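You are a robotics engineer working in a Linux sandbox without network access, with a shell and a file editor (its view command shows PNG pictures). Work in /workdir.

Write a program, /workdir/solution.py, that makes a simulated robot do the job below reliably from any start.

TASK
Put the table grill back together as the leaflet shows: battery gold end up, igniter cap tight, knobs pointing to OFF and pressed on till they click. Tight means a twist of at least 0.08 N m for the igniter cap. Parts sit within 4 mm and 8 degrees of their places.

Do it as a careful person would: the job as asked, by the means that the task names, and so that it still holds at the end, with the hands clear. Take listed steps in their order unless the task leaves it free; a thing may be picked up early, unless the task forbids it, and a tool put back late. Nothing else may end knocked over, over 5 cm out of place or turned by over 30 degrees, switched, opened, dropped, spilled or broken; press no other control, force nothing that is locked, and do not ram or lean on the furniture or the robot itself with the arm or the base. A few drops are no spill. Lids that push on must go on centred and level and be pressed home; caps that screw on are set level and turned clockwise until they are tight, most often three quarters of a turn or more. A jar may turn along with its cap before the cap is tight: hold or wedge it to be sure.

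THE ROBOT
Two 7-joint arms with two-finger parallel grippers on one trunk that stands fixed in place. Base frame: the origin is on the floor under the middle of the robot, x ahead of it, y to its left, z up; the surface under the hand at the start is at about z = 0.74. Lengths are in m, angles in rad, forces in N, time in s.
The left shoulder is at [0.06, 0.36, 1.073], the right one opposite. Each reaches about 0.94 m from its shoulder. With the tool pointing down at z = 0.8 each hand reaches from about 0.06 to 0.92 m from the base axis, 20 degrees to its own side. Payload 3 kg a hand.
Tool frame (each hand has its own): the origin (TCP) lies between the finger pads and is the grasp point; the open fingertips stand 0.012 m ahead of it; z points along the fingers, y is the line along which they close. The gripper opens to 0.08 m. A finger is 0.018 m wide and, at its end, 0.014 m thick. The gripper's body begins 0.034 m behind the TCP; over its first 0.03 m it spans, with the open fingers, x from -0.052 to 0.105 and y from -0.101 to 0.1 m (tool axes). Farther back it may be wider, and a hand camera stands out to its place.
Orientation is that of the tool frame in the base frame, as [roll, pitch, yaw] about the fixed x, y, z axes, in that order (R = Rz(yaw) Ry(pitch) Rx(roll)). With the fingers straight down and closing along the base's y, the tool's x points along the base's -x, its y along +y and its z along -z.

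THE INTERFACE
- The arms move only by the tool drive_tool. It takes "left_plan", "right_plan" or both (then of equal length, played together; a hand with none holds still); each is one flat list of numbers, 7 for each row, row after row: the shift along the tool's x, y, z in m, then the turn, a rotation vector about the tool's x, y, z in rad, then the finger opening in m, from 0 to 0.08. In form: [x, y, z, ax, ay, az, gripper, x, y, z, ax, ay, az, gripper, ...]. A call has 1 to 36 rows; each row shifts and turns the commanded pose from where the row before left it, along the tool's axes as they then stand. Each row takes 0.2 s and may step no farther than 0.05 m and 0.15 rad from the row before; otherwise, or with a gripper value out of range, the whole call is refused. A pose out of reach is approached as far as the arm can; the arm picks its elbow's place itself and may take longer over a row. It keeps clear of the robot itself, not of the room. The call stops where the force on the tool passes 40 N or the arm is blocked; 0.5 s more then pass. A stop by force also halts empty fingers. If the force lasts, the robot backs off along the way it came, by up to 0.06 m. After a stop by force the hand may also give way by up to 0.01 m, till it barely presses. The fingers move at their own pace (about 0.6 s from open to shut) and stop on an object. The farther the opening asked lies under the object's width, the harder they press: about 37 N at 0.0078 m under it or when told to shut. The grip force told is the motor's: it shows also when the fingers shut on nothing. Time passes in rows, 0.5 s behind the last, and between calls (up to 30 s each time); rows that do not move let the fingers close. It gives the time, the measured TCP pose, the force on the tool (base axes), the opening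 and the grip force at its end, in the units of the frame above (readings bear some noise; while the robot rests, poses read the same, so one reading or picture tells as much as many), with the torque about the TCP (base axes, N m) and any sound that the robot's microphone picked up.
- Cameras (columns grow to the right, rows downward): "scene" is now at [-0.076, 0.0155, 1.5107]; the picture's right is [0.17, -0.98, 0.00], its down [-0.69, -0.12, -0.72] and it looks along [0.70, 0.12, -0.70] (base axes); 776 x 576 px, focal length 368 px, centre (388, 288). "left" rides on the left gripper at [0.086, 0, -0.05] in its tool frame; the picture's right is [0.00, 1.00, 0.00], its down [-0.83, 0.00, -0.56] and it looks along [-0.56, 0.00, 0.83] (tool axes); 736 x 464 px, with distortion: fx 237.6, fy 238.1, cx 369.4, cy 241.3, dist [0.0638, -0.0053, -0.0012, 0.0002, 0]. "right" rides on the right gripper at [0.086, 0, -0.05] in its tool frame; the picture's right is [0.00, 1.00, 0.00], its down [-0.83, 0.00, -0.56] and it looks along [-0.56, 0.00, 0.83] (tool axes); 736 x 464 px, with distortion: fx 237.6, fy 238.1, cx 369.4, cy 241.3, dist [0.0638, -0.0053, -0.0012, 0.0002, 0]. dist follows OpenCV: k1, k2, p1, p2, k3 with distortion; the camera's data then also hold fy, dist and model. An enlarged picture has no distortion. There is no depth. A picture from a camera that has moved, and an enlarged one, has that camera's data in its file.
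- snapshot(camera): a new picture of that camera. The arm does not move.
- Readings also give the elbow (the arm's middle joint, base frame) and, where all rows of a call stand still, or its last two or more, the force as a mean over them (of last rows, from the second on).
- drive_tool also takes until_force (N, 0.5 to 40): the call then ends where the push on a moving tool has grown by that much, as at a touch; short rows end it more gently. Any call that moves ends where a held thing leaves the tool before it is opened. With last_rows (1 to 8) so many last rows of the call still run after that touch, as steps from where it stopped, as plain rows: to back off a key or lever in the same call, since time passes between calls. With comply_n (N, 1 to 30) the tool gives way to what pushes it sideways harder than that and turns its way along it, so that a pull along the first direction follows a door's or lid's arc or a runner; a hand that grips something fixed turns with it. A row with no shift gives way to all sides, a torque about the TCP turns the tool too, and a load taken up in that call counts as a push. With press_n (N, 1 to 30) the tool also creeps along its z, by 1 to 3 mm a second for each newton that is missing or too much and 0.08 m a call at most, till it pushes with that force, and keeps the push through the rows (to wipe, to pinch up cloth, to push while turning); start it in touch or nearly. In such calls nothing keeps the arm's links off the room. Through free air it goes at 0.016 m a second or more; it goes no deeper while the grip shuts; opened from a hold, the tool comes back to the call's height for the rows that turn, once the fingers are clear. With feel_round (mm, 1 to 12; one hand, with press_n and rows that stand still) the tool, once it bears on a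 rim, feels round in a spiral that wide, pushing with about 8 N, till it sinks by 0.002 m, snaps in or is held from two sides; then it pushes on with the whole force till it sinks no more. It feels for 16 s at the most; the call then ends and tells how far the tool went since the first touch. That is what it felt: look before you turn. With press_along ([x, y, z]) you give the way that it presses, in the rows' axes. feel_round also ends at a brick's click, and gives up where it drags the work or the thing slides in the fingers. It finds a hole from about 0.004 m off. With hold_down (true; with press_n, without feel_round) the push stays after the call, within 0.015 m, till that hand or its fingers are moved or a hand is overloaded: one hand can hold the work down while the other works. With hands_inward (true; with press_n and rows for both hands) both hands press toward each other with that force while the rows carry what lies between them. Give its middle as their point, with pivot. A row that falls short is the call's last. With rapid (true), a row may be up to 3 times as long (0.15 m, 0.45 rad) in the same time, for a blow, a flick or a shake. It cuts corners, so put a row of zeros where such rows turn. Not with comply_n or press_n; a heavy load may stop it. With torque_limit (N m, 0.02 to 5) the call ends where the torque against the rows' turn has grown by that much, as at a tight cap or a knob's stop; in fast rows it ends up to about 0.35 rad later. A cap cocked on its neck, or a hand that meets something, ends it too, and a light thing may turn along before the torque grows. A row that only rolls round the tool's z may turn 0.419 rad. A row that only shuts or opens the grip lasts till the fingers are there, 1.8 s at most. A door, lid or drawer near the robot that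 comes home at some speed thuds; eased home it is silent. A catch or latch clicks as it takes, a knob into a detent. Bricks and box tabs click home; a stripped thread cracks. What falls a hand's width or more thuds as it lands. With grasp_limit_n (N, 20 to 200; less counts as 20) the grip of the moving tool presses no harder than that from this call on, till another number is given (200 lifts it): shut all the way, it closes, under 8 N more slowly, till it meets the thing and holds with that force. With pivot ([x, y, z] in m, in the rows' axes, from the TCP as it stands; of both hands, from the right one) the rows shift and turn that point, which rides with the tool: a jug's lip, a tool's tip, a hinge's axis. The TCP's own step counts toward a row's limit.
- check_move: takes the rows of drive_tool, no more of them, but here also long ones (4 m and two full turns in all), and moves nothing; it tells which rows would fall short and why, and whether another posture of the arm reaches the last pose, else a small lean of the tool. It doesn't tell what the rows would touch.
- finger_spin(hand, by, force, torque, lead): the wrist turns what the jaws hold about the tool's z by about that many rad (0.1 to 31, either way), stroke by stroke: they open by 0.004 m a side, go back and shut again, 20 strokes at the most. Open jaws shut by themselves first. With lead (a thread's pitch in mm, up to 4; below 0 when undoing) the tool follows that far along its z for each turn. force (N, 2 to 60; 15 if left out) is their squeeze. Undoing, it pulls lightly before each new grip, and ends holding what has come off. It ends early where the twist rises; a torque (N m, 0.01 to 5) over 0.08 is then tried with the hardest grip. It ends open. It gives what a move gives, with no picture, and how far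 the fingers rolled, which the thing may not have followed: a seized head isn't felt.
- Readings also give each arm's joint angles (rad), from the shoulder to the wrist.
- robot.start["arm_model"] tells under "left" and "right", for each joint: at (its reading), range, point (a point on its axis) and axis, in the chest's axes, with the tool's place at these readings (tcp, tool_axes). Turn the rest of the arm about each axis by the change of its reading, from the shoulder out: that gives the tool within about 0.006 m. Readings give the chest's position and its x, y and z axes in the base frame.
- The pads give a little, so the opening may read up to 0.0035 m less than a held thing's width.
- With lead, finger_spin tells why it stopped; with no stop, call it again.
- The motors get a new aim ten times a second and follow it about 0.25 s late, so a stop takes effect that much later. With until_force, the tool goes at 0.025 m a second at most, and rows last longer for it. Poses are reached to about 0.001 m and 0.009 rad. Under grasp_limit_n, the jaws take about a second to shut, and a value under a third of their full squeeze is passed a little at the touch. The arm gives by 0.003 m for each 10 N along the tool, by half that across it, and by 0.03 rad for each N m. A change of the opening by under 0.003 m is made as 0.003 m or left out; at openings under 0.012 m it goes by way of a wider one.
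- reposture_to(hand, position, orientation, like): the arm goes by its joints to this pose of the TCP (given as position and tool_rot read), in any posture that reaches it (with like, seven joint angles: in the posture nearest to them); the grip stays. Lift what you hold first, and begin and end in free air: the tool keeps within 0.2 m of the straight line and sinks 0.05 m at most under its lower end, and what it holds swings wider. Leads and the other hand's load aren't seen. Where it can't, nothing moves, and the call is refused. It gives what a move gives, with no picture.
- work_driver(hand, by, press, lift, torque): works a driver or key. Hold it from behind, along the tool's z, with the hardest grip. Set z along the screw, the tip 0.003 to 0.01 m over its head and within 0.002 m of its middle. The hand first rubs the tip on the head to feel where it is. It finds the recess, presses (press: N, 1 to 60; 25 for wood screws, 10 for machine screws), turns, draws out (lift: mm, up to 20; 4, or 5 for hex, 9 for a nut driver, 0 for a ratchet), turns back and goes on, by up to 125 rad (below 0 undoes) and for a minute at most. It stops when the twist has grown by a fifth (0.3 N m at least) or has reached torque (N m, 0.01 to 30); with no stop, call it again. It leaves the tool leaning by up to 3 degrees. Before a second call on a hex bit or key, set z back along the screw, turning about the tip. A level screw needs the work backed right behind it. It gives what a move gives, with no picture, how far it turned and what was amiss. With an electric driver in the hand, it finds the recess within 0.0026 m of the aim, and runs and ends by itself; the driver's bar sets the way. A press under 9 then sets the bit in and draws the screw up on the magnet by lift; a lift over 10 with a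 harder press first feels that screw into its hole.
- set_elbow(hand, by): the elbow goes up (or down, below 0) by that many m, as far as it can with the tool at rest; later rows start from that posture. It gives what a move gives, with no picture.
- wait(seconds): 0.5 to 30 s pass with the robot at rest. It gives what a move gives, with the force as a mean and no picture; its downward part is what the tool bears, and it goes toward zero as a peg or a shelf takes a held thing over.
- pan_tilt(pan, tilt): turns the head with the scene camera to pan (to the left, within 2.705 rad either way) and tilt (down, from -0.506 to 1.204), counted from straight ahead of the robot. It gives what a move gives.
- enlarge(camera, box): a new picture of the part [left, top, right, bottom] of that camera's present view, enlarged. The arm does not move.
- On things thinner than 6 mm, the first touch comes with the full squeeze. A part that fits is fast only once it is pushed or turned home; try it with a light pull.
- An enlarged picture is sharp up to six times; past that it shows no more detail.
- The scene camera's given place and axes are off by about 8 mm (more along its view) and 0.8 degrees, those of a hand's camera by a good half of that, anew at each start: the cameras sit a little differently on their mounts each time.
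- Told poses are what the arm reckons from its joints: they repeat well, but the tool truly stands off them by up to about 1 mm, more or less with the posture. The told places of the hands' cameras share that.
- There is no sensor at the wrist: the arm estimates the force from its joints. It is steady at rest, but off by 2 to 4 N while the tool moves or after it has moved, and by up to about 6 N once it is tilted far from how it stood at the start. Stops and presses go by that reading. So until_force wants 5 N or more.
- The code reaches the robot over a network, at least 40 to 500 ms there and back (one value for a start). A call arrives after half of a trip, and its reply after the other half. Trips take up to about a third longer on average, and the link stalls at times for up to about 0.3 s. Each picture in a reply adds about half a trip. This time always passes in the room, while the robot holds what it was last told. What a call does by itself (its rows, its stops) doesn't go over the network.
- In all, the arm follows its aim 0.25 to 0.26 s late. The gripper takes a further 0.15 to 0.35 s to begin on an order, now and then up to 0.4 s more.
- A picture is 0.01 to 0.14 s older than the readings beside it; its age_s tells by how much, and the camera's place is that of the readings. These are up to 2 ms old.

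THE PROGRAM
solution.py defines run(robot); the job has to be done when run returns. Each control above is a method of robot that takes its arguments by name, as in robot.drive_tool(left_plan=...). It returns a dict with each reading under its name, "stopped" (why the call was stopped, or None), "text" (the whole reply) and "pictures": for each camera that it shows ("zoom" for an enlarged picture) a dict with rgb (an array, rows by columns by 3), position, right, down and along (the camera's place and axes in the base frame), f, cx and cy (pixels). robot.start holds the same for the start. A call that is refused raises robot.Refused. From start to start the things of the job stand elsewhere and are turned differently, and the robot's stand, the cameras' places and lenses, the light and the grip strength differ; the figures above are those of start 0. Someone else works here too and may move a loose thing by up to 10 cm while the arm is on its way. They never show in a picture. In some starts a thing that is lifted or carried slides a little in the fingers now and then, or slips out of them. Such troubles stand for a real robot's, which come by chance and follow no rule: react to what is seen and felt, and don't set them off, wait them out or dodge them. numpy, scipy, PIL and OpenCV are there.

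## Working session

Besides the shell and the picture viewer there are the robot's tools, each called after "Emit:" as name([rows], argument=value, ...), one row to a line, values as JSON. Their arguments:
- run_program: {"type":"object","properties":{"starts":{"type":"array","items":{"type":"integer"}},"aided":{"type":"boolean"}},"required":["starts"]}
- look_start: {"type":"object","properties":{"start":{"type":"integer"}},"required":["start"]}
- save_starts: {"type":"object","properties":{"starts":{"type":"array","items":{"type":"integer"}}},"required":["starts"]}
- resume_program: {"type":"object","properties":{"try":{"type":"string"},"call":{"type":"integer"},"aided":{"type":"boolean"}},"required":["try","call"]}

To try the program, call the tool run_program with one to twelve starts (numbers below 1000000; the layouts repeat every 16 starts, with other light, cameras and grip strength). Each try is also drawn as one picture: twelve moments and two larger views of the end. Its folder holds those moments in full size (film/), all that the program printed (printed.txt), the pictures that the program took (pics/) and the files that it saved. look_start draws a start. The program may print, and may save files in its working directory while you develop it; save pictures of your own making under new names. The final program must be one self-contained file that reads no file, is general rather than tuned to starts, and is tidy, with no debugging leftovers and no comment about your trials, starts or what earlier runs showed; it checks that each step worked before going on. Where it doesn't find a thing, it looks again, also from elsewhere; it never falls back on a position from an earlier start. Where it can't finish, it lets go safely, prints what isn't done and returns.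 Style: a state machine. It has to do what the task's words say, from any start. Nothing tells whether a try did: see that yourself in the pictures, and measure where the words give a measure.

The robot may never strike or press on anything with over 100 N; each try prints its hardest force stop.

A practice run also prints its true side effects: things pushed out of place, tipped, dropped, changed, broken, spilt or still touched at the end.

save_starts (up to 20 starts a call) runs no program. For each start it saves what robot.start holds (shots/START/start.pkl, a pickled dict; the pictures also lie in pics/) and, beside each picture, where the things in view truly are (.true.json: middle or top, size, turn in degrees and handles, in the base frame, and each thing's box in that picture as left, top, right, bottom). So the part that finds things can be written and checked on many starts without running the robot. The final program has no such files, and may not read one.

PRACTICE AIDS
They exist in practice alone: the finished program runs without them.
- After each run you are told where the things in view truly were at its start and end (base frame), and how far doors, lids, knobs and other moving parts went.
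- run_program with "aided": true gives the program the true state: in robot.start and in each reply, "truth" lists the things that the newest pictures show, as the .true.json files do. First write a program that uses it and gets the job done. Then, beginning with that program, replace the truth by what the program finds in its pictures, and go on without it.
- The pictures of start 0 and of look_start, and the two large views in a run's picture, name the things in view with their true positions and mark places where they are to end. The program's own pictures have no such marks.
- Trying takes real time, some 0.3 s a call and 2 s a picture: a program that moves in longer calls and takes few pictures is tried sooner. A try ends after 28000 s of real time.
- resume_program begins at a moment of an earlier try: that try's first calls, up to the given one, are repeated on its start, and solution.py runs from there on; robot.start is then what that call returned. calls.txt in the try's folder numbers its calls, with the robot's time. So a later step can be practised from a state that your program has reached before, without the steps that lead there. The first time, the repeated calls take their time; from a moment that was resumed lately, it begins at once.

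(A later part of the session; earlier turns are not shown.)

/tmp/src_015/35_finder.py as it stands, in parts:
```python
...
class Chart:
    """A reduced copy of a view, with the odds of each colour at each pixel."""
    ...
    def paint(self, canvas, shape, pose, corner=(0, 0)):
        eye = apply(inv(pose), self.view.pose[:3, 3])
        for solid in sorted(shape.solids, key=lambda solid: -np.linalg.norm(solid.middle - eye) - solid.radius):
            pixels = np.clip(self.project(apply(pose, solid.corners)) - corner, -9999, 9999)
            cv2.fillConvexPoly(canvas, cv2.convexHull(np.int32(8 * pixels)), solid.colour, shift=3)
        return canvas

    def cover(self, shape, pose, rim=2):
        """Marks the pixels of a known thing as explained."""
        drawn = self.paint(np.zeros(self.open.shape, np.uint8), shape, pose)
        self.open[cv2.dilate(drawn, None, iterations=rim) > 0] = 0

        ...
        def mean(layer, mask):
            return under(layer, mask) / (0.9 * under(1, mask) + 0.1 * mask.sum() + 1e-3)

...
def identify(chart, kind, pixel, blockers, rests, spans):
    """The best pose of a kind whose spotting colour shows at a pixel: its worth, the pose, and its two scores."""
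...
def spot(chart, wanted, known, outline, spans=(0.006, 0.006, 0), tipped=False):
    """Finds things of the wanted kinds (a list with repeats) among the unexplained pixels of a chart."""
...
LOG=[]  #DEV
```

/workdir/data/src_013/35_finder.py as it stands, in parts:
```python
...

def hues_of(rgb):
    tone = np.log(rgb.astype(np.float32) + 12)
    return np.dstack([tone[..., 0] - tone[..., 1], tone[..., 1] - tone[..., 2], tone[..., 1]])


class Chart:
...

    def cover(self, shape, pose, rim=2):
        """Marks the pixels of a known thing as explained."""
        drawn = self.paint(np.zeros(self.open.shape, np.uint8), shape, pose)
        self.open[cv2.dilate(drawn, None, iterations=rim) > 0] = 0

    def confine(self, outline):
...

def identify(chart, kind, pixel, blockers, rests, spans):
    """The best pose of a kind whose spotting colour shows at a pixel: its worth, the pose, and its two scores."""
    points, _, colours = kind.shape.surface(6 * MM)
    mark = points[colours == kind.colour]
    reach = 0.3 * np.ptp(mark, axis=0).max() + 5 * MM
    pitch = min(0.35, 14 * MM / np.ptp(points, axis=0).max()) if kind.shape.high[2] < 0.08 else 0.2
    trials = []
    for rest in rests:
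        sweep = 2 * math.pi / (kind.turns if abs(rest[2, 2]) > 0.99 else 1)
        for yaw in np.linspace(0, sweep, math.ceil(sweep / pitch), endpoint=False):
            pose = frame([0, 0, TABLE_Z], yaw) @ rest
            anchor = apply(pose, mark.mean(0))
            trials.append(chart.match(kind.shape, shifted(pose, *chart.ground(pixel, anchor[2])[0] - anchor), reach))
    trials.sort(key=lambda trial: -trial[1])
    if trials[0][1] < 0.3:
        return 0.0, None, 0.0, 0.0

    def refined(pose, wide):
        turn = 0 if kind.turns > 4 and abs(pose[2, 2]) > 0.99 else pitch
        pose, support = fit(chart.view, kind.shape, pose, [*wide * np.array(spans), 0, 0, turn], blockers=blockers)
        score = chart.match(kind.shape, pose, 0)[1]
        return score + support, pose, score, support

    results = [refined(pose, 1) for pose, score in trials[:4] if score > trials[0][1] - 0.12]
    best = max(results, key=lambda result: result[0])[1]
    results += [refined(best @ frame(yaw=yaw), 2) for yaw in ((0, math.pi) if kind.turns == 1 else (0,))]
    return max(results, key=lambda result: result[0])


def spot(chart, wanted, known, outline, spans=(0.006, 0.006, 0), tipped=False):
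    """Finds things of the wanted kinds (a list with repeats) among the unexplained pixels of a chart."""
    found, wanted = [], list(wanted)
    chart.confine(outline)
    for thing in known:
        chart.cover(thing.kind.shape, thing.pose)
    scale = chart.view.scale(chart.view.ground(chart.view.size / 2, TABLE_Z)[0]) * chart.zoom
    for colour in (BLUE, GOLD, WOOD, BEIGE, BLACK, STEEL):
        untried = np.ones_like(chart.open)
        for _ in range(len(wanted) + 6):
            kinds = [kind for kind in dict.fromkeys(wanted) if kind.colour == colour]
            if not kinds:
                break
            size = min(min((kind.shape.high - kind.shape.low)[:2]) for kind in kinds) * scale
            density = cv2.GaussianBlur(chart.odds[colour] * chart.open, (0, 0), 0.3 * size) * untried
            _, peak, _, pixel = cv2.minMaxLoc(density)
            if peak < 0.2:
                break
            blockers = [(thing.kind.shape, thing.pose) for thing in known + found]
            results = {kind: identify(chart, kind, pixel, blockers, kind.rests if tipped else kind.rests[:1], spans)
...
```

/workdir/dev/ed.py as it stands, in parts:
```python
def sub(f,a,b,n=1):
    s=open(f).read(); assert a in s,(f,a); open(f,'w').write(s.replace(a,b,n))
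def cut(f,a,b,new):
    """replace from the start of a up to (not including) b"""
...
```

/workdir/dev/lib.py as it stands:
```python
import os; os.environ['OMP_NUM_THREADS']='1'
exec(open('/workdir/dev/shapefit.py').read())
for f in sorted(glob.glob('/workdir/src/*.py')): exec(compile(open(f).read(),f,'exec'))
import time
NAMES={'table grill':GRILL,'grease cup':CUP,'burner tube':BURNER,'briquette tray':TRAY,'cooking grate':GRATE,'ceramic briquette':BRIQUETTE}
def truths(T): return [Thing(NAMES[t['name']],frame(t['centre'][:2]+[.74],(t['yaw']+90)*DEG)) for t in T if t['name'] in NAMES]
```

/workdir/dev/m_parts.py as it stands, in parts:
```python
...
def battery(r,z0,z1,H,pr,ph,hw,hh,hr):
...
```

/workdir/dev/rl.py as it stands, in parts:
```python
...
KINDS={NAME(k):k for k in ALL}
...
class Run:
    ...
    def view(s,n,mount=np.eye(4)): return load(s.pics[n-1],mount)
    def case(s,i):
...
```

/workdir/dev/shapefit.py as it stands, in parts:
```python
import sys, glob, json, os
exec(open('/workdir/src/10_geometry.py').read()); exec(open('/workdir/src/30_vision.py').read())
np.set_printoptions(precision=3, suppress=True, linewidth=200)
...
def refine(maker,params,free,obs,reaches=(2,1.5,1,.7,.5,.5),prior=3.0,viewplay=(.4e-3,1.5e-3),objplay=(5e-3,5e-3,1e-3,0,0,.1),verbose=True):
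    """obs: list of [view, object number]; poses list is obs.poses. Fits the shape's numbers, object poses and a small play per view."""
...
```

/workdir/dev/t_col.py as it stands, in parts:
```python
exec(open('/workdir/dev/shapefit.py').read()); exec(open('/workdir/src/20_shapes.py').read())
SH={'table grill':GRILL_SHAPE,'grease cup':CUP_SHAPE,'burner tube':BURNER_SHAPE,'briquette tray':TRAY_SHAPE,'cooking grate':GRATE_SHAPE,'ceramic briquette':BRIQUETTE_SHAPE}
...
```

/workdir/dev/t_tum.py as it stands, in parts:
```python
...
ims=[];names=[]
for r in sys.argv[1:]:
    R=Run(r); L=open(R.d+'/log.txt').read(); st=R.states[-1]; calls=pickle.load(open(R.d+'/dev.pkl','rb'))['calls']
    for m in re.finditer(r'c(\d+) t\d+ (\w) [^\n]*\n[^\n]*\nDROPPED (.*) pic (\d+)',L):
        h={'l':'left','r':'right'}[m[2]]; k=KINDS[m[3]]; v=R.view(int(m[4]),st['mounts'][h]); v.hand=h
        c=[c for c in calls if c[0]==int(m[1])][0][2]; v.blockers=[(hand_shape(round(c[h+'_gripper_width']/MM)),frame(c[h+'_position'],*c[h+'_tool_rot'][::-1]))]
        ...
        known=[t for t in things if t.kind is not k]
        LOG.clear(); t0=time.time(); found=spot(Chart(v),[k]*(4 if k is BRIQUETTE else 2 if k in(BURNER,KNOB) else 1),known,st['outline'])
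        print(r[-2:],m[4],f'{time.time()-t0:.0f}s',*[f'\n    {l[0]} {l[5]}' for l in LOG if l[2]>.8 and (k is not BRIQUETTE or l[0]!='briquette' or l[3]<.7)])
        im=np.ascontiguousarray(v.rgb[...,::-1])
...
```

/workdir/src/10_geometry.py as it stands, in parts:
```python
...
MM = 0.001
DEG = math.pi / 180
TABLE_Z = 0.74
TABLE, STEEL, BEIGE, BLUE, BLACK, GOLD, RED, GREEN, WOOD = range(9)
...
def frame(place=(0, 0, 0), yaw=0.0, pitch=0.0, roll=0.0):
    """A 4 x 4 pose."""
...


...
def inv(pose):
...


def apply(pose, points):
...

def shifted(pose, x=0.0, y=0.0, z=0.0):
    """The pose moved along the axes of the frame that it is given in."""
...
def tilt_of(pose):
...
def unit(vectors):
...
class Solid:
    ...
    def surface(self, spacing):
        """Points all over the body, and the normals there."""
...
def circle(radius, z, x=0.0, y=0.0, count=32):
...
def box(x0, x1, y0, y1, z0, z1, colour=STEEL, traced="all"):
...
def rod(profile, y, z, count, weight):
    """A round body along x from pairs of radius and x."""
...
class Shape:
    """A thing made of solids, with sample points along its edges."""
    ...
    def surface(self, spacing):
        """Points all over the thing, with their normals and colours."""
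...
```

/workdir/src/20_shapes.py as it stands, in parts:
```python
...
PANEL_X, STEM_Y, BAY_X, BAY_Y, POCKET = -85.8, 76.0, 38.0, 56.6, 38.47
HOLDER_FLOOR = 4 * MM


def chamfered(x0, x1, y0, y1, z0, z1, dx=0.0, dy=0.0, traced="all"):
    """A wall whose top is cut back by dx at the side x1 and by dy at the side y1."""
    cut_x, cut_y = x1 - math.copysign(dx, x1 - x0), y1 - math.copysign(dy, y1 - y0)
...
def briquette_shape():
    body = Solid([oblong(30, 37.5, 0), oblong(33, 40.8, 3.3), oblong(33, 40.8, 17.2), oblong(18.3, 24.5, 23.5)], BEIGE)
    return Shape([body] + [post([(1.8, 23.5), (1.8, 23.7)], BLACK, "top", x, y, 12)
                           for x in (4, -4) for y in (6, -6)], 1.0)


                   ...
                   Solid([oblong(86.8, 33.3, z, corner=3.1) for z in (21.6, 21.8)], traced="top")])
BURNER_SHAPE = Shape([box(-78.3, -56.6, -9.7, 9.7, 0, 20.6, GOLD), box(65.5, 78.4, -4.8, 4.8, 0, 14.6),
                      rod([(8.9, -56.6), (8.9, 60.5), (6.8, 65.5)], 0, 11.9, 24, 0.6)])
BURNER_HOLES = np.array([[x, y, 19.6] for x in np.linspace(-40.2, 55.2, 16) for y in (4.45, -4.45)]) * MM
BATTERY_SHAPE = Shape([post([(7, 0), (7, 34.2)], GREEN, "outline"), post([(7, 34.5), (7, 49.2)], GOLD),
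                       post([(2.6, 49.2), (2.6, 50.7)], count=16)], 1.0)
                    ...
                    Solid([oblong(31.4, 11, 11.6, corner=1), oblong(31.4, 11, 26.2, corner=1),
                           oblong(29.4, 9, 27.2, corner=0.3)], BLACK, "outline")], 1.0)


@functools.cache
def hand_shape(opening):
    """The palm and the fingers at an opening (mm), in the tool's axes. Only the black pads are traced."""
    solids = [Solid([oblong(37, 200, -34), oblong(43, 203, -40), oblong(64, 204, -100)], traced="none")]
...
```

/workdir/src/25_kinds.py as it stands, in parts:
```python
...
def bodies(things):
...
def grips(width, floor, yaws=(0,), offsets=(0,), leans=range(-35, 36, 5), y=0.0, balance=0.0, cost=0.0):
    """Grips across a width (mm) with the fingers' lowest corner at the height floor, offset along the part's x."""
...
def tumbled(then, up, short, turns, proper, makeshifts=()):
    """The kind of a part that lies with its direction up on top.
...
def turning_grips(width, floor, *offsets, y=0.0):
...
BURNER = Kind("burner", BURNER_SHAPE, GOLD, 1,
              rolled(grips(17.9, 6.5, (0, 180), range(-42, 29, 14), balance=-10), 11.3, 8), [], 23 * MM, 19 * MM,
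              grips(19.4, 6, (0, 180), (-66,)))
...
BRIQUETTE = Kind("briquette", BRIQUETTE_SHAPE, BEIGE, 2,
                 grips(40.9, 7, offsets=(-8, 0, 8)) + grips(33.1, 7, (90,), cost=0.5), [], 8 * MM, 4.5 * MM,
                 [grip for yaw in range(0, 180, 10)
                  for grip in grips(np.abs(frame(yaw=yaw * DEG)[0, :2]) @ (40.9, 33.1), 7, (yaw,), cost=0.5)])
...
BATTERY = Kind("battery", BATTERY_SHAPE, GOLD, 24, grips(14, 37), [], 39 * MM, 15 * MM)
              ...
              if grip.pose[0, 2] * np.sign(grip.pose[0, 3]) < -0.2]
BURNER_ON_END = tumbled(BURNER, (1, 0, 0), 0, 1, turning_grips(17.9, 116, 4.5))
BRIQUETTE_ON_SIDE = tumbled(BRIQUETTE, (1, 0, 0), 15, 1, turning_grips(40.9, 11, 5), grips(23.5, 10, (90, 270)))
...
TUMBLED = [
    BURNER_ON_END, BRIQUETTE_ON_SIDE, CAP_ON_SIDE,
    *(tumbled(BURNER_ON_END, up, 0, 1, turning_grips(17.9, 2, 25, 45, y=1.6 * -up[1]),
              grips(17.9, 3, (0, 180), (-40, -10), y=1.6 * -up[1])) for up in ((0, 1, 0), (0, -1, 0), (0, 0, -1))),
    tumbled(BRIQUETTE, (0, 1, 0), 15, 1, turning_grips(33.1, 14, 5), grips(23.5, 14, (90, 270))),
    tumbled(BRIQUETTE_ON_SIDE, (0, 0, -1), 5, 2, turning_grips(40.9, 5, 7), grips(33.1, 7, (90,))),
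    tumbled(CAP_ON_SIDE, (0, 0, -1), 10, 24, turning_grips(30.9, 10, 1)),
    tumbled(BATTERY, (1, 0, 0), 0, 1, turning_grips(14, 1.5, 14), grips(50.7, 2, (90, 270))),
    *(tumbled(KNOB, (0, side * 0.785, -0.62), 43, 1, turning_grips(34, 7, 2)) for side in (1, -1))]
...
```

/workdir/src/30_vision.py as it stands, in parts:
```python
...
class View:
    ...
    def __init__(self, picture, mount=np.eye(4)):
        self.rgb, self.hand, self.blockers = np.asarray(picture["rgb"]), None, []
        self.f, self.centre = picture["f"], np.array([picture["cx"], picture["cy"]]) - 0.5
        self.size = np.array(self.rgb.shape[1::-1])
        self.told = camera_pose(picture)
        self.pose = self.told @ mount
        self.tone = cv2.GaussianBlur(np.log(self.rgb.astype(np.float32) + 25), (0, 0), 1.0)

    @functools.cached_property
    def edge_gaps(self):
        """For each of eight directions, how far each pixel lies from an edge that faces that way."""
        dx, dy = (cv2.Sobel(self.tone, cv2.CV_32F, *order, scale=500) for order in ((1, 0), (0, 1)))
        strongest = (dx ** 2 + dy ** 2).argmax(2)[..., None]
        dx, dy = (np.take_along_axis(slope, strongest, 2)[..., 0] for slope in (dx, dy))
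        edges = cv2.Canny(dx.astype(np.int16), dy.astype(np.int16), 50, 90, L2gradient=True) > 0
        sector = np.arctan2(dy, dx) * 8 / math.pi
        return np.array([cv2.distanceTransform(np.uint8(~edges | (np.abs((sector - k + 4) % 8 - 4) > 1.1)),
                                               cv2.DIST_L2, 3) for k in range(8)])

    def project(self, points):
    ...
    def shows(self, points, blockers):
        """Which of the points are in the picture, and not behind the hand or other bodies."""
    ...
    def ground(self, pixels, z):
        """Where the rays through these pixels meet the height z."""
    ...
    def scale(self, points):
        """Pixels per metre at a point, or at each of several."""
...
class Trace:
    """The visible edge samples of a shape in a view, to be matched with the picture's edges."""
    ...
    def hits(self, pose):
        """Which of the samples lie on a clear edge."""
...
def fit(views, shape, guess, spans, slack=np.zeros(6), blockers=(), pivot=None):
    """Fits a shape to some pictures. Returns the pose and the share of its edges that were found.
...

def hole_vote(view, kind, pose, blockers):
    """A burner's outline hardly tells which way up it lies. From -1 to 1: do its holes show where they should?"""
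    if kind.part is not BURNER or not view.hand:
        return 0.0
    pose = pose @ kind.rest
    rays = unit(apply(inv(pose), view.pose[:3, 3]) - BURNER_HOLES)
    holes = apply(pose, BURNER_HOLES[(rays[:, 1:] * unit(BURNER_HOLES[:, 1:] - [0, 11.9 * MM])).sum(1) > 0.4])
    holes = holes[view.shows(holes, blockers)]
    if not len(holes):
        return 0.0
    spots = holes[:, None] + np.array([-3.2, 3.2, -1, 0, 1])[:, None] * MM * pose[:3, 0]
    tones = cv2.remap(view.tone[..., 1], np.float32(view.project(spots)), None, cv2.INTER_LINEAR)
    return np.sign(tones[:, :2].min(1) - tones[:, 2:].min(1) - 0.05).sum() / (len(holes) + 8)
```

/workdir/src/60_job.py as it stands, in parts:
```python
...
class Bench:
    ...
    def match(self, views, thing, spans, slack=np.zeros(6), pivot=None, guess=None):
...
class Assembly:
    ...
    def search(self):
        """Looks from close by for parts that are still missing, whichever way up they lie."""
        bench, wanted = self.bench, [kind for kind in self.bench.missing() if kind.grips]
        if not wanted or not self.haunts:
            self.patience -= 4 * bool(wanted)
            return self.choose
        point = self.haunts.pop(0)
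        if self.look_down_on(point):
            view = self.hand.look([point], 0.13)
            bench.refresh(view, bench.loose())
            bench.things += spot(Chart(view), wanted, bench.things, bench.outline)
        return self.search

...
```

View /workdir/pics/t.png

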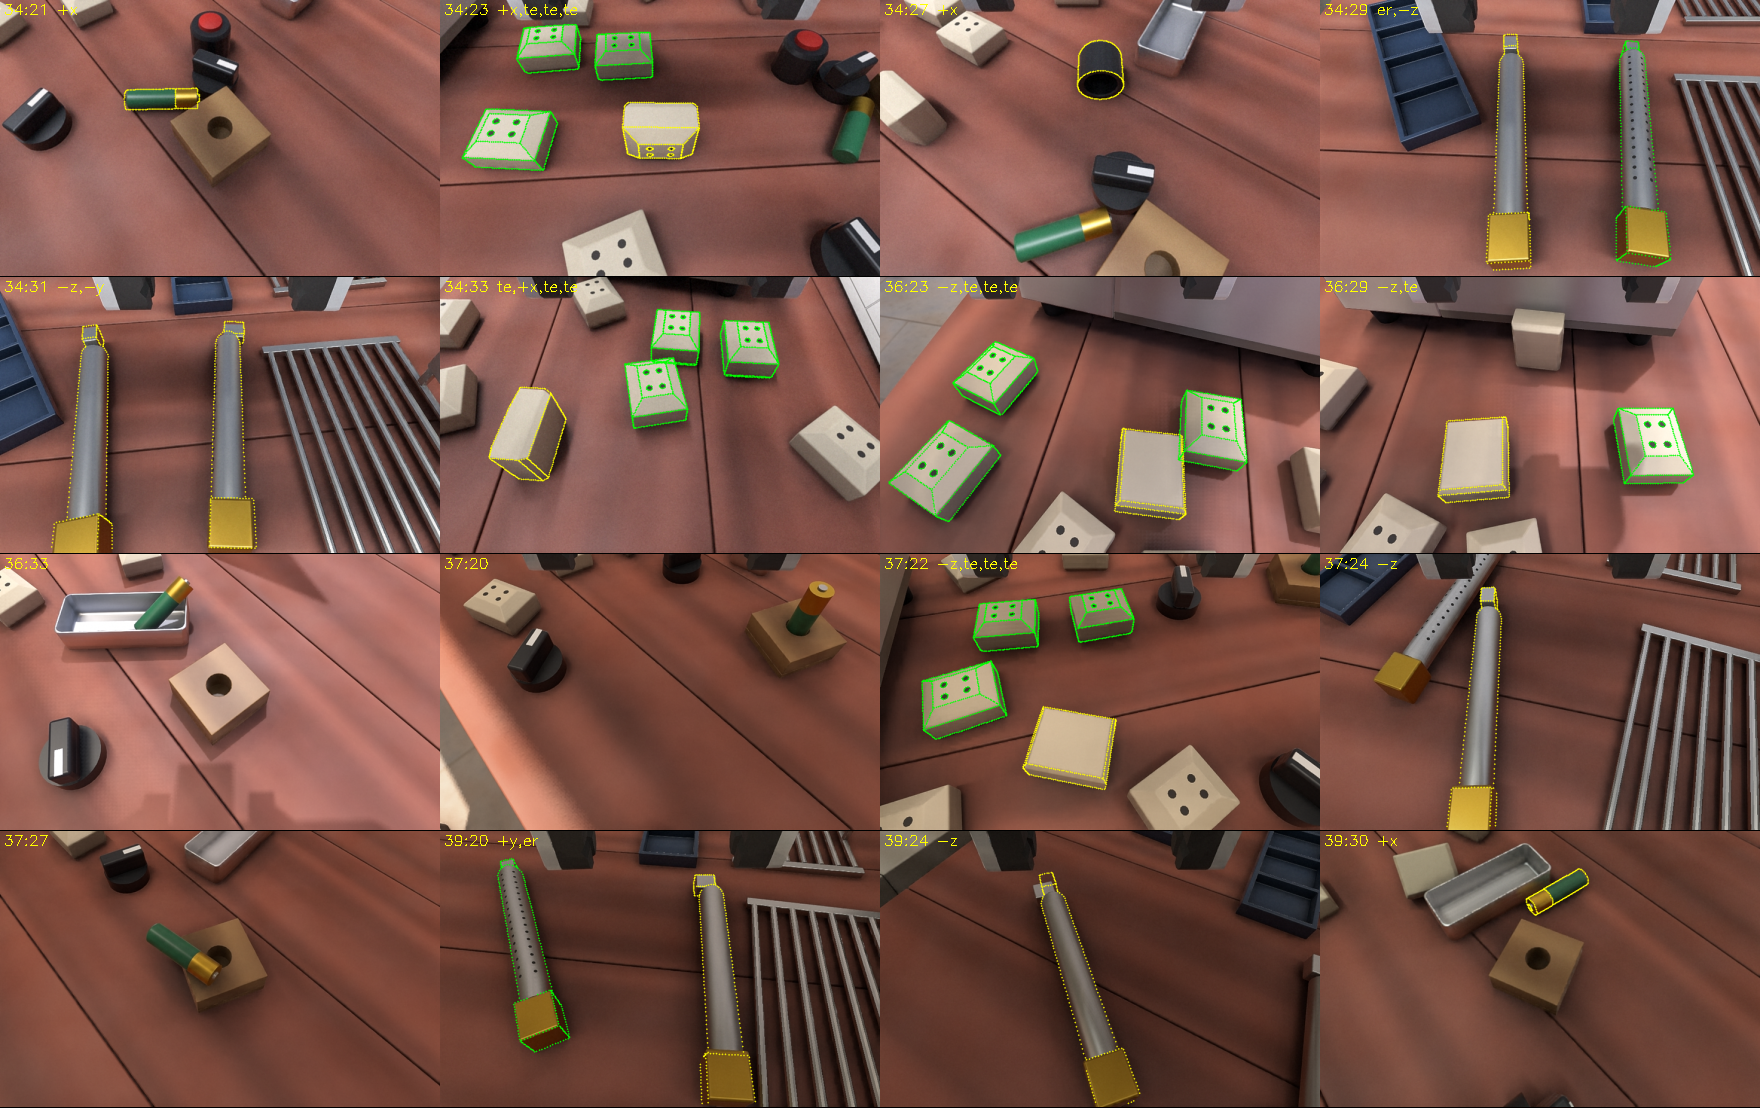

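```bash
cd /workdir && python3 - <<'E'
exec(open('dev/ed.py').read())
f='src/20_shapes.py'
cut(f,"BURNER_HOLES =","BATTERY_SHAPE =","")
sub(f,'''BLACK, "outline")], 1.0)

''','''BLACK, "outline")], 1.0)
# Where holes are, and which way they face
BURNER_HOLES = [(x, 8.9 * y, 19.6, 0, y, 0.87) for x in np.linspace(-40.2, 55.2, 16) for y in (0.5, -0.5)]
BRIQUETTE_HOLES = [(x, y, 23.6, 0, 0, 1) for x in (4, -4) for y in (6, -6)]

''')
cut(f,"# Where holes are","\n\n@functools","")
sub(f,"HOLDER_FLOOR = 4 * MM\n",'''HOLDER_FLOOR = 4 * MM
# Where holes are, and which way they face
BURNER_HOLES = [(x, 8.9 * y, 19.6, 0, y, 0.87) for x in np.linspace(-40.2, 55.2, 16) for y in (0.5, -0.5)]
BRIQUETTE_HOLES = [(x, y, 23.6, 0, 0, 1) for x in (4, -4) for y in (6, -6)]
''')
sub(f,"                           for x in (4, -4) for y in (6, -6)], 1.0)","                           for x, y, *_ in BRIQUETTE_HOLES], 1.0)")
cut('src/30_vision.py',"def hole_vote",None,'''def hole_vote(view, kind, pose, blockers):
    """Outlines hardly tell which way up a part lies. From -1 to 1: does a close view show holes where they belong?"""
    holes = np.array({BURNER: BURNER_HOLES, BRIQUETTE: BRIQUETTE_HOLES}.get(kind.part, [])).reshape(-1, 6)
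    pose = pose @ kind.rest
    points, normals = apply(pose, holes[:, :3] * MM), holes[:, 3:] @ pose[:3, :3].T
    points = points[((unit(view.pose[:3, 3] - points) * normals).sum(1) > 0.4) & view.shows(points, blockers)]
    if not len(points) or not view.hand:
        return 0.0
    spots = points[:, None] + np.array([-3.2, 3.2, -1, 0, 1])[:, None] * MM * pose[:3, 0]
    tones = cv2.remap(view.tone[..., 1], np.float32(view.project(spots)), None, cv2.INTER_LINEAR)
    return np.sign(tones[:, :2].min(1) - tones[:, 2:].min(1) - 0.05).sum() / (len(points) + len(holes) / 4)
''')
f='src/35_finder.py'
cut(f,"def identify(","def spot(",'''def identify(chart, kind, pixel, blockers, spans, props):
    """The best pose of a kind whose spotting colour shows at a pixel: its worth, the pose, and its edges' support."""
    points, _, colours = kind.shape.surface(6 * MM)
    mark = points[colours == kind.colour]
    reach = 0.3 * np.ptp(mark, axis=0).max() + 5 * MM
    step = min(0.35, 14 * MM / np.ptp(points, axis=0).max()) if kind.shape.high[2] < 0.08 else 0.2
    sweep, trials = 2 * math.pi / kind.turns, []
    for yaw, prop in itertools.product(np.linspace(0, sweep, math.ceil(sweep / step), endpoint=False), props):
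        floor = TABLE_Z + HOLDER_FLOOR * (kind is BATTERY) - min((points @ prop[2, :3]).min(), 0)
        pose = frame([0, 0, floor], yaw) @ prop
        anchor = apply(pose, mark.mean(0))
        trials.append(chart.match(kind.shape, shifted(pose, *chart.ground(pixel, anchor[2])[0] - anchor), reach))
    trials.sort(key=lambda trial: -trial[1])
    if trials[0][1] < 0.3:
        return 0.0, None, 0.0

    def refined(pose, wide):
        tilt = 0.25 * (props is PROPPED)
        pose, support = fit([chart.view], kind.shape, pose,
                            [*wide * np.array(spans), tilt, tilt, step * (kind.turns <= 4)], blockers=blockers)
        looks = chart.match(kind.shape, pose, 0)[1] + 0.3 * hole_vote(chart.view, kind, pose, blockers)
        return 0.7 * looks + support - 0.5 * tilt, pose, support

    results = [refined(pose, 1) for pose, score in trials[:3 + len(props)] if score > trials[0][1] - 0.12]
    best = max(results, key=lambda result: result[0])[1]
    results += [refined(best @ frame(yaw=yaw), 2) for yaw in ((0, math.pi) if kind.turns == 1 else (0,))]
    return max(results, key=lambda result: result[0])


''')
sub(f,"def hues_of(",'''# How a thing may lie: flat on the table, or else leaning on something or on top of it
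FLAT = [frame()]
PROPPED = [frame([0, 0, 0.02])] + [frame(**{axis: angle}) for axis in ("pitch", "roll") for angle in (0.5, -0.5)]


def hues_of(''')
sub(f,"WOOD\n\n\n# How","WOOD\n# How")
sub(f,"(BLUE, GOLD, WOOD, BEIGE, BLACK, STEEL)","(BLUE, GOLD, GREEN, WOOD, BEIGE, BLACK, STEEL)")
sub(f,"            kinds = [kind for kind in dict.fromkeys(wanted) if kind.colour == colour]\n","            kinds = [kind for kind in dict.fromkeys(wanted + TUMBLED * bool(view.hand))\n                     if kind.colour == colour and kind.part in wanted]\n")
cut(f,"            kinds += [kind for kind in TUMBLED","            if worth < 1.02",'''            results = []
            for props in (FLAT, PROPPED) if view.hand else (FLAT,):
                results += [(*identify(chart, kind, pixel, bodies(known + found), spans, props), kind) for kind in kinds]
                worth, pose, support, kind = max(results, key=lambda result: result[0])
                if support > 0.72:
                    break
            LOG.append((NAME(kind), round(peak, 2), round(worth, 2), round(support, 2), pose is not None and pose[:3, 3].round(3).tolist() + [round(tilt_of(pose) / DEG)], *([" ".join(f"{NAME(r[3])[-2:]}:{r[0]:.2f}/{r[2]:.2f}" for r in sorted(results, key=lambda r: -r[0])[:3])] if view.hand else [])))  #DEV
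''')
f='src/25_kinds.py'
sub(f,"    tumbled(BATTERY, (1, 0, 0), 0, 1, turning_grips(14, 1.5, 14), grips(50.7, 2, (90, 270))),","    replace(tumbled(BATTERY, (1, 0, 0), 0, 1, turning_grips(14, 1.5, 14),\n                    grips(14, 3, (0, 180), range(-24, 25, 12)) + grips(50.7, 2, (90, 270))), colour=GREEN),")
sub('src/60_job.py',"spot(Chart(view), wanted, bench.things, bench.outline)","spot(Chart(view), wanted, bench.things, bench.outline, (0.006, 0.006, 0.004))")
sub('dev/t_tum.py',"known,st['outline'])","known,st['outline'],(.006,.006,.004))")
sub('dev/t_tum.py',"{l[0]} {l[5]}'","{l[4]} {l[5]}'")
sub('dev/t_tum.py',"for r in sys.argv[1:]:\n","for r in sys.argv[1:]:\n    r,_,sel=r.partition(':'); sel=dict((x+'=').split('=')[:2] for x in sel.split(',') if x)\n")
sub('dev/t_tum.py',"        h={'l'","        if sel and m[4] not in sel: continue\n        h={'l'")
sub('dev/t_tum.py',"k=KINDS[m[3]];","k=KINDS[sel.get(m[4]) or m[3]];")
E
python3 dev/t_tum.py 015_start34:21,33 015_start36:23,25,33 015_start37:22,27,31=battery,33=battery 015_start39:24
```

```text
34 21 2s 
    [0.68, -0.346, 0.733, 0] +x:1.38/0.84
34 33 20s 
    [0.686, -0.222, 0.738, 0] +x:1.19/0.78 +y:0.95/0.62 -z:0.78/0.45
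36 23 16s 
    [0.709, -0.172, 0.738, 0] -z:1.28/0.75 te:0.89/0.53 +x:0.86/0.47
36 25 61s 
    [0.712, 0.43, 0.738, 0] er:1.53/0.84 -z:1.28/0.75 -y:1.19/0.65 
    [0.686, 0.395, 0.737, 16] +y:1.23/0.81 -z:1.15/0.59 -y:1.14/0.59
36 33 2s
37 22 19s 
    [0.65, -0.126, 0.738, 0] -z:1.37/0.77 +y:1.01/0.47 te:0.97/0.55 
    [0.627, -0.046, 0.739, 0] -z:1.29/0.84 te:1.27/0.91 +x:0.86/0.45
37 27 1s 
    [0.73, -0.325, 0.75, 0] +x:1.11/0.82
37 31 0s
37 33 0s
39 24 52s 
    [0.672, 0.518, 0.738, 0] +y:1.24/0.68 +y:1.21/0.78 -z:1.17/0.76
```

View /workdir/pics/t.png

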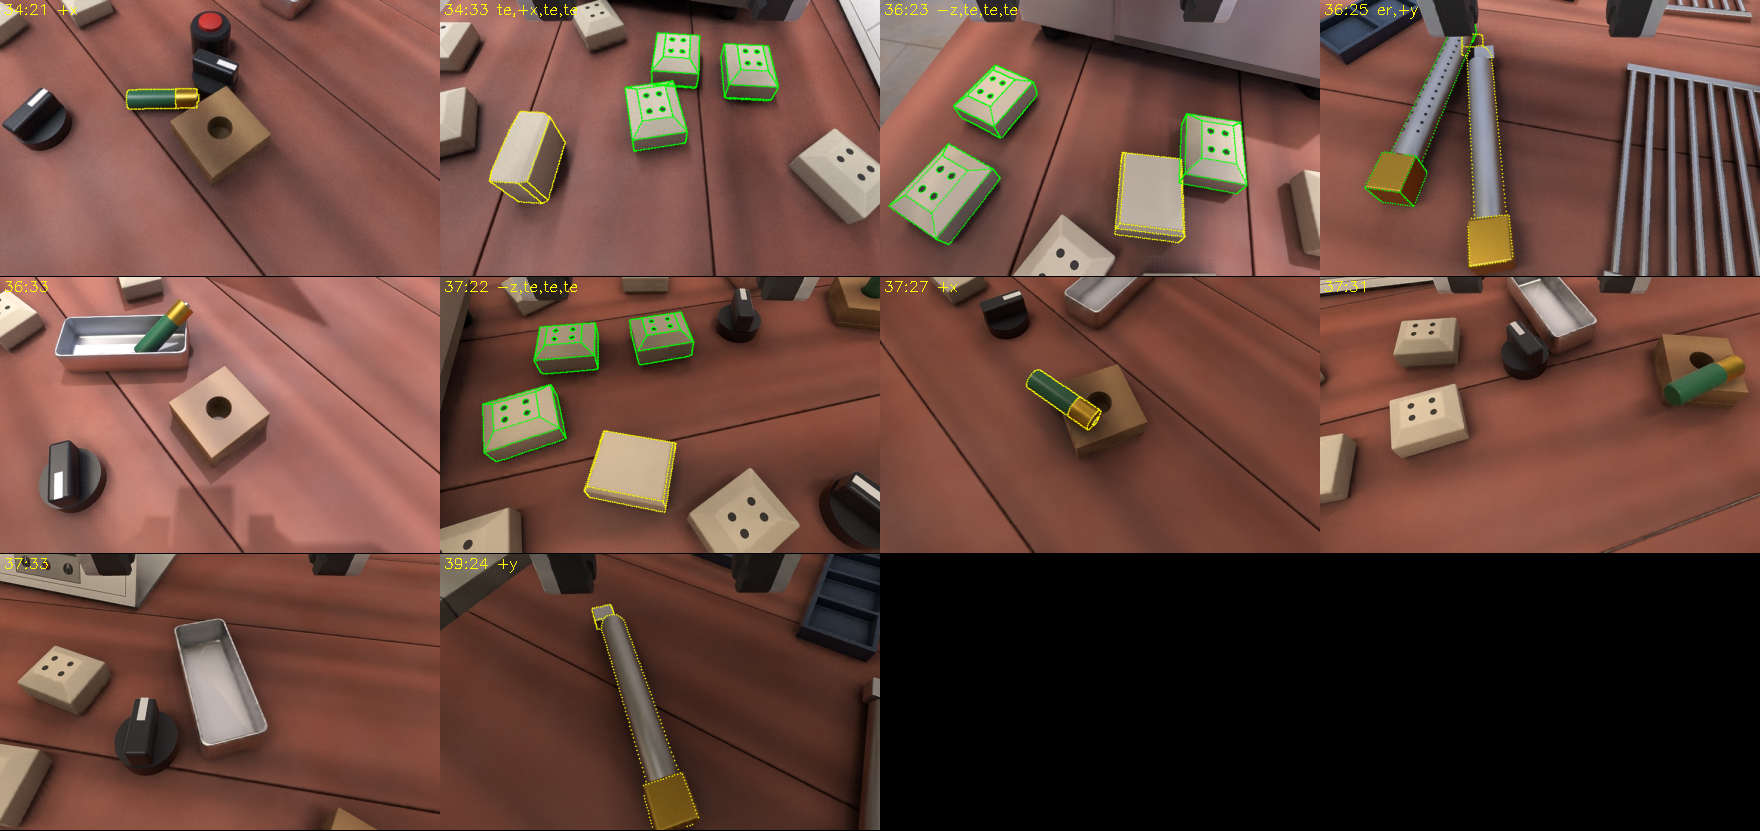

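```bash
cd /workdir && cat > /tmp/a.py <<'E'
exec(open('/workdir/dev/rl.py').read())
ims=[];names=[]
for r,n,k,xy in (('015_start36',25,'burner +y',(.686,.395)),('015_start39',24,'burner +y',(.672,.518)),('015_start39',20,'burner +y',None),('015_start34',31,'burner -y',(.733,.377))):
    R=Run(r); st=R.states[-1]; v=R.view(n,st['mounts']['left']); k=KINDS[k]
    xy=xy or v.ground(v.size/2,.75)[0][:2]
    p=min([p for nm,p in st['things'] if nm=='burner'],key=lambda p:np.linalg.norm(p[:2,3]-xy))
    p,s=fit([v],k.shape,p,[.012,.012,.003,0,0,.1]); print(p[:3,3].round(4),s,apply(inv(p),v.pose[:3,3]).round(3))
    T=Trace(v,k.shape,p); hit=T.hits(p)
    for x in(.068,-.066):
        c=v.project(apply(p,[x,0,.01])); sc=300/(0.045*v.scale(apply(p,[x,0,.01])))
        M=np.array([[sc,0,150-sc*c[0]],[0,sc,150-sc*c[1]]]); im=cv2.convertScaleAbs(cv2.warpAffine(np.ascontiguousarray(v.rgb[...,::-1]),M,(300,300),flags=cv2.INTER_CUBIC),alpha=1.5)
        for q,h in zip(v.project(apply(p,T.points)),hit): cv2.circle(im,tuple(np.int32(M@[*q,1]+.5)),1,(0,255,0) if h else (0,0,255),-1)
        ims.append(im[::-1,::-1])
cv2.imwrite('pics/t.png',np.vstack([np.hstack(ims[::2]),np.hstack(ims[1::2])]))
E
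python3 /tmp/a.py
```

```text
[0.681 0.391 0.738] 0.583710407239819 [-0.107 -0.019  0.166]
[0.673 0.518 0.737] 0.6878306878306878 [-0.089  0.013  0.16 ]
[0.675 0.377 0.738] 0.8082191780821918 [-0.094  0.033  0.157]
[0.734 0.376 0.738] 0.8031914893617021 [-0.096  0.007  0.158]
```

View /workdir/pics/t.png

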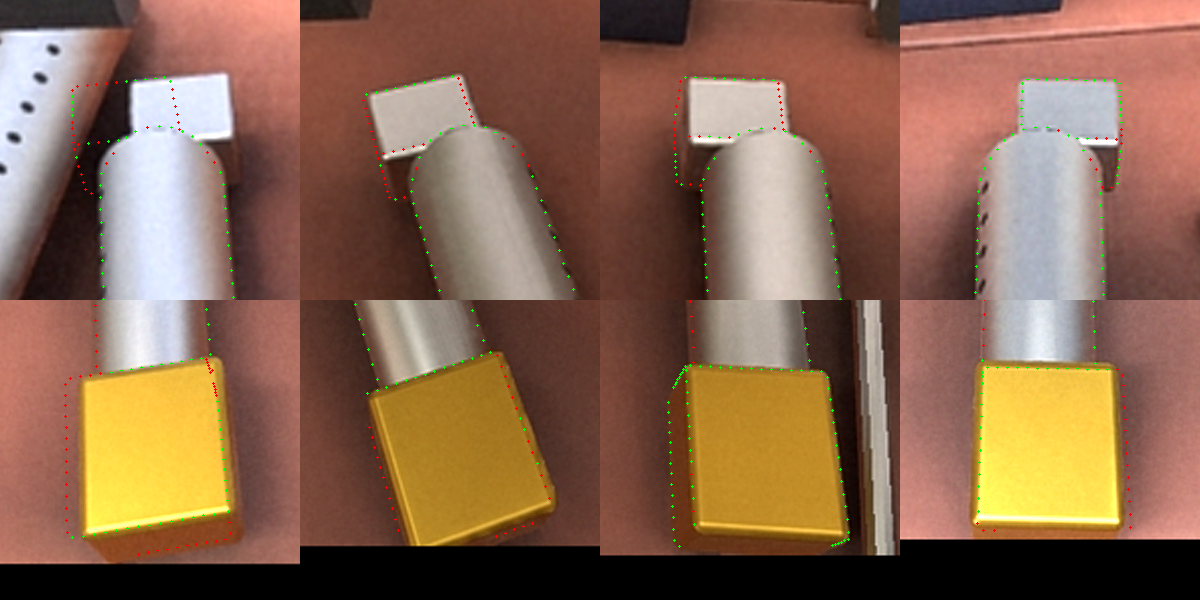

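```bash
cd /workdir && sed -n '/^def /,$p' dev/shapefit.py | cut -c1-220 | head -40
```

```text
def load(f,mount=np.eye(4)):
    j=json.load(open(f[:-4]+'.json')); j['rgb']=cv2.imread(f)[...,::-1].copy(); v=View(j,mount); v.name=f; return v
def overlay(v,shape,pose,blockers=(),gain=1.3,crop=True,im=None):
    t=Trace(v,shape,pose,blockers,3000); 
    if im is None: im=np.clip(v.rgb[...,::-1]*gain,0,255).astype(np.uint8).copy()
    if len(t.index)<2: return im
    ok=t.hits(pose)
    for p,o in zip(t.pixels,ok): cv2.circle(im,(int(p[0]*16),int(p[1]*16)),18,(0,255,0) if o else (255,0,255),-1,cv2.LINE_AA,4)
    if crop:
        lo=np.maximum(t.pixels.min(0)-25,0).astype(int); hi=(t.pixels.max(0)+25).astype(int); im=im[lo[1]:hi[1],lo[0]:hi[0]]
    return im
def sheet(ims,out,cols=3,W=620,H=400,rot=True,names=None):
    a=[]
    for k,i in enumerate(ims):
        s=min(W/i.shape[1],H/i.shape[0]); i=cv2.resize(i,None,fx=s,fy=s,interpolation=cv2.INTER_AREA if s<1 else cv2.INTER_CUBIC)
        if rot: i=i[::-1,::-1]
        c=np.zeros((H,W,3),np.uint8); c[:min(H,i.shape[0]),:min(W,i.shape[1])]=i[:H,:W]; a.append(c)
        if names: cv2.putText(c,str(names[k]),(3,14),0,0.5,(0,255,255),1)
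    while len(a)%cols: a.append(np.zeros((H,W,3),np.uint8))
    cv2.imwrite(out,np.vstack([np.hstack(a[i:i+cols]) for i in range(0,len(a),cols)]))
def refine(maker,params,free,obs,reaches=(2,1.5,1,.7,.5,.5),prior=3.0,viewplay=(.4e-3,1.5e-3),objplay=(5e-3,5e-3,1e-3,0,0,.1),verbose=True):
    """obs: list of [view, object number]; poses list is obs.poses. Fits the shape's numbers, object poses and a small play per view."""
    views,nums,poses=obs['views'],obs['nums'],obs['poses']; blockers=obs.get('blockers',[()]*len(views))
    p0=np.array([params[k] for k in free],float); nP=len(free); nO=len(poses); nV=len(views)
    x=np.zeros(nP+6*nO+6*nV); sig=np.r_[np.full(nP,prior),np.tile(objplay,nO),np.tile([viewplay[0]]*3+[viewplay[1]]*3,nV)]+1e-9
    def par(x): return {**params,**dict(zip(free,p0+x[:nP]))}
    def pose(x,i):
        o=nP+6*nums[i]; v=nP+6*nO+6*i
        return poses[nums[i]]@nudge(x[o:o+6])@nudge(x[v:v+6])
    for reach in reaches:
        sh=maker(**par(x)); base=sh.points.copy(); d=[]
        for k in range(nP):
            y=x.copy(); y[k]+=.01; c=sh.corners; sh.corners=np.vstack([s.corners for s in maker(**par(y)).solids]); d.append((sh.samples()[0]-base)/.01); sh.corners=c
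        x0=x.copy(); tr=[Trace(v,sh,pose(x,i),blockers[i],2500) for i,v in enumerate(views)]
        for i,t in enumerate(tr):
            if len(t.index)>5: t.match(pose(x,i),reach*1e-3)
        for it in range(4):
            A=np.diag(1/sig**2); b=x/sig**2
            for i,t in enumerate(tr):
                if len(t.index)<=5: continue
```

```bash
cd /workdir && sed -n '/^def refine/,$p' dev/shapefit.py | tail -4 | cut -c1-200; cat > /tmp/a.py <<'E'
exec(open('/workdir/dev/rl.py').read())
import re
obs=dict(views=[],nums=[],poses=[],blockers=[])
def add(v,p,bl=()): obs['views'].append(v); obs['nums'].append(len(obs['poses'])); obs['poses'].append(p); obs['blockers'].append(bl)
for r,n,k,xy in (('015_start36',25,'burner -y',(.686,.395)),('015_start39',24,'burner +y',(.672,.518)),('015_start39',20,'burner +y',None),('015_start34',31,'burner -y',(.733,.377)),('015_start34',31,'burner -z',(.74,.46)),('015_start34',29,'burner -z',(.74,.46)),('015_start37',24,'burner -z',None),('015_start39',20,'burner',(.672,.518)),('015_start34',29,'burner',(.733,.377))):
    R=Run(r); st=R.states[-1]; v=R.view(n,st['mounts']['left']); k=KINDS[k]
    xy=xy or v.ground(v.size/2,.75)[0][:2]
    p=min([p for nm,p in st['things'] if nm=='burner'],key=lambda p:np.linalg.norm(p[:2,3]-xy))
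    p,s=fit([v],k.shape,p,[.02,.02,.003,0,0,.2]); print(r,n,round(s,2),end='; ')
    if s>.6: add(v,p@k.rest)
for r,n in(('014_start17',27),('014_start22',29),('014_start24',43),('014_start18',22),('014_start18',27)):
    v,sh,F,bl=Run(r).case(n); add(v[0],F['pose'],bl)
def maker(x0,x1,w,z0,z1,t0,t1,tw,tz0,tz1,r,c,r2,az): return Shape([box(x0,x1,-w,w,z0,z1,GOLD),box(t0,t1,-tw,tw,tz0,tz1),rod([(r,x1),(r,c),(r2,t0)],0,az,24,.6)])
P=dict(x0=-78.3,x1=-56.6,w=9.7,z0=0,z1=20.6,t0=65.5,t1=78.4,tw=4.8,tz0=0,tz1=14.6,r=8.9,c=60.5,r2=6.8,az=11.9)
refine(maker,P,[k for k in P if k!='az'],obs,objplay=(2e-3,1.5e-3,1.5e-3,.02,.01,.01))
E
python3 /tmp/a.py | cut -c1-600
```

```text
    d['truth']=json.load(open(f'/workdir/shots/{k%16}/pics/000_scene.true.json'))['things']
    return d
def toolof(p):
    T=np.eye(4); T[:3,3]=p['tool'][0]; T[:3,:3]=p['tool'][1]; return T
015_start36 25 0.55; 015_start39 24 0.69; 015_start39 20 0.8; 015_start34 31 0.8; 015_start34 31 0.88; 015_start34 29 0.82; 015_start37 24 0.8; 015_start39 20 0.57; 015_start34 29 0.82; x0=-78.27(±0.54), x1=-56.90(±0.55), w=9.54(±0.05), z0=1.01(±0.10), z1=21.32(±0.11), t0=64.17(±0.74), t1=78.50(±0.77), tw=4.72(±0.06), tz0=0.84(±0.13), tz1=15.28(±0.12), r=8.91(±0.03), c=61.65(±0.80), r2=7.81(±0.17)
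```

```bash
cd /workdir && python3 - <<'E'
exec(open('dev/ed.py').read())
f='src/20_shapes.py'
cut(f,"BURNER_SHAPE =","BATTERY_SHAPE =",'''BURNER_SHAPE = Shape([box(-78.3, -56.9, -9.6, 9.6, 0, 20.4, GOLD), box(64.2, 78.4, -4.7, 4.7, 0, 14.4),
                      rod([(8.9, -56.9), (8.9, 61.6), (7.8, 64.2)], 0, 11, 24, 0.6)])
''')
sub(f,"8.9 * y, 19.6,","8.9 * y, 18.7,")
f='src/25_kinds.py'
sub(f,"y=1.6 * -up[1]","y=-0.8 * up[1]",2); sub(f,"balance=-10), 11.3, 8)","balance=-10), 11, 8)"); sub(f,"turning_grips(17.9, 116, 4.5)","turning_grips(17.9, 116, 5)")
f='src/35_finder.py'
sub(f,'''        """Marks the pixels of a known thing as explained."""
        drawn = self.paint(np.zeros(self.open.shape, np.uint8), shape, pose)
        self.open[cv2.dilate(drawn, None, iterations=rim) > 0] = 0
''','''        """Marks the pixels of a known thing as explained. Green ones can only belong to the battery."""
        drawn = cv2.dilate(self.paint(np.zeros(self.open.shape, np.uint8), shape, pose), None, iterations=2)
        self.open[(drawn > 0) & ((self.odds[GREEN] < 0.8) | (GREEN in drawn))] = 0
''')
sub(f,"def cover(self, shape, pose, rim=2)","def cover(self, shape, pose)")
sub(f,'''        pose, support = fit([chart.view], kind.shape, pose,
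                            [*wide * np.array(spans), tilt, tilt, step * (kind.turns <= 4)], blockers=blockers)
''','''        shifts = np.multiply(spans, [wide, wide, 2.5 if tilt else 1])
        pose, support = fit([chart.view], kind.shape, pose, [*shifts, tilt, tilt, step * (kind.turns <= 4)],
                            blockers=blockers)
''')
sub(f,"support - 0.5 * tilt","support - 0.6 * tilt")
sub('src/60_job.py',"(0.006, 0.006, 0.004))","(0.008, 0.008, 0.002))"); sub('dev/t_tum.py',"(.006,.006,.004)","(.008,.008,.002)")
E
python3 dev/t_tum.py 015_start34:21,29,31 015_start36:25,33 015_start37:24,27,31=battery 015_start39:20,24
```

```text
34 21 2s 
    [0.678, -0.349, 0.739, 0] +x:1.25/0.73
34 29 9s 
    [0.739, 0.382, 0.739, 0] er:1.61/0.85 -z:1.26/0.68 +y:1.17/0.60 
    [0.74, 0.461, 0.74, 0] -z:1.43/0.85 -y:1.23/0.68 er:1.16/0.76
34 31 9s 
    [0.741, 0.461, 0.74, 0] -z:1.45/0.90 -y:1.17/0.67 +y:1.08/0.69 
    [0.736, 0.377, 0.737, 0] -y:1.64/0.94 -z:1.24/0.68 er:1.21/0.81
36 25 57s 
    [0.712, 0.429, 0.74, 0] er:1.53/0.83 -z:1.28/0.73 -y:1.20/0.65 
    [0.682, 0.389, 0.738, 0] -y:1.25/0.68 -y:1.23/0.82 -z:1.15/0.76
36 33 4s 
    [0.814, -0.32, 0.75, 39] ry:0.81/0.54 ry:0.00/0.00 
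    [0.804, -0.329, 0.751, 28] +x:1.43/1.00 +x:1.14/0.58
37 24 10s 
    [0.674, 0.444, 0.74, 0] -z:1.41/0.86 -y:1.17/0.66 er:1.12/0.76 
    [0.738, 0.485, 0.741, 0] er:1.49/0.81 -y:1.30/0.77 -z:1.26/0.74
37 27 5s 
    [0.728, -0.328, 0.759, 11] +x:1.15/0.83 +x:1.09/0.70
37 31 0s 
    [0.733, -0.341, 0.74, 0] +x:1.04/0.75
39 20 11s 
    [0.675, 0.377, 0.738, 0] +y:1.49/0.90 -z:1.14/0.59 er:1.09/0.69 
    [0.686, 0.506, 0.74, 0] er:1.66/0.92 -z:1.33/0.77 -y:1.17/0.62
39 24 4s 
    [0.674, 0.518, 0.737, 0] +y:1.54/0.97 -z:1.24/0.70 er:1.17/0.79
```

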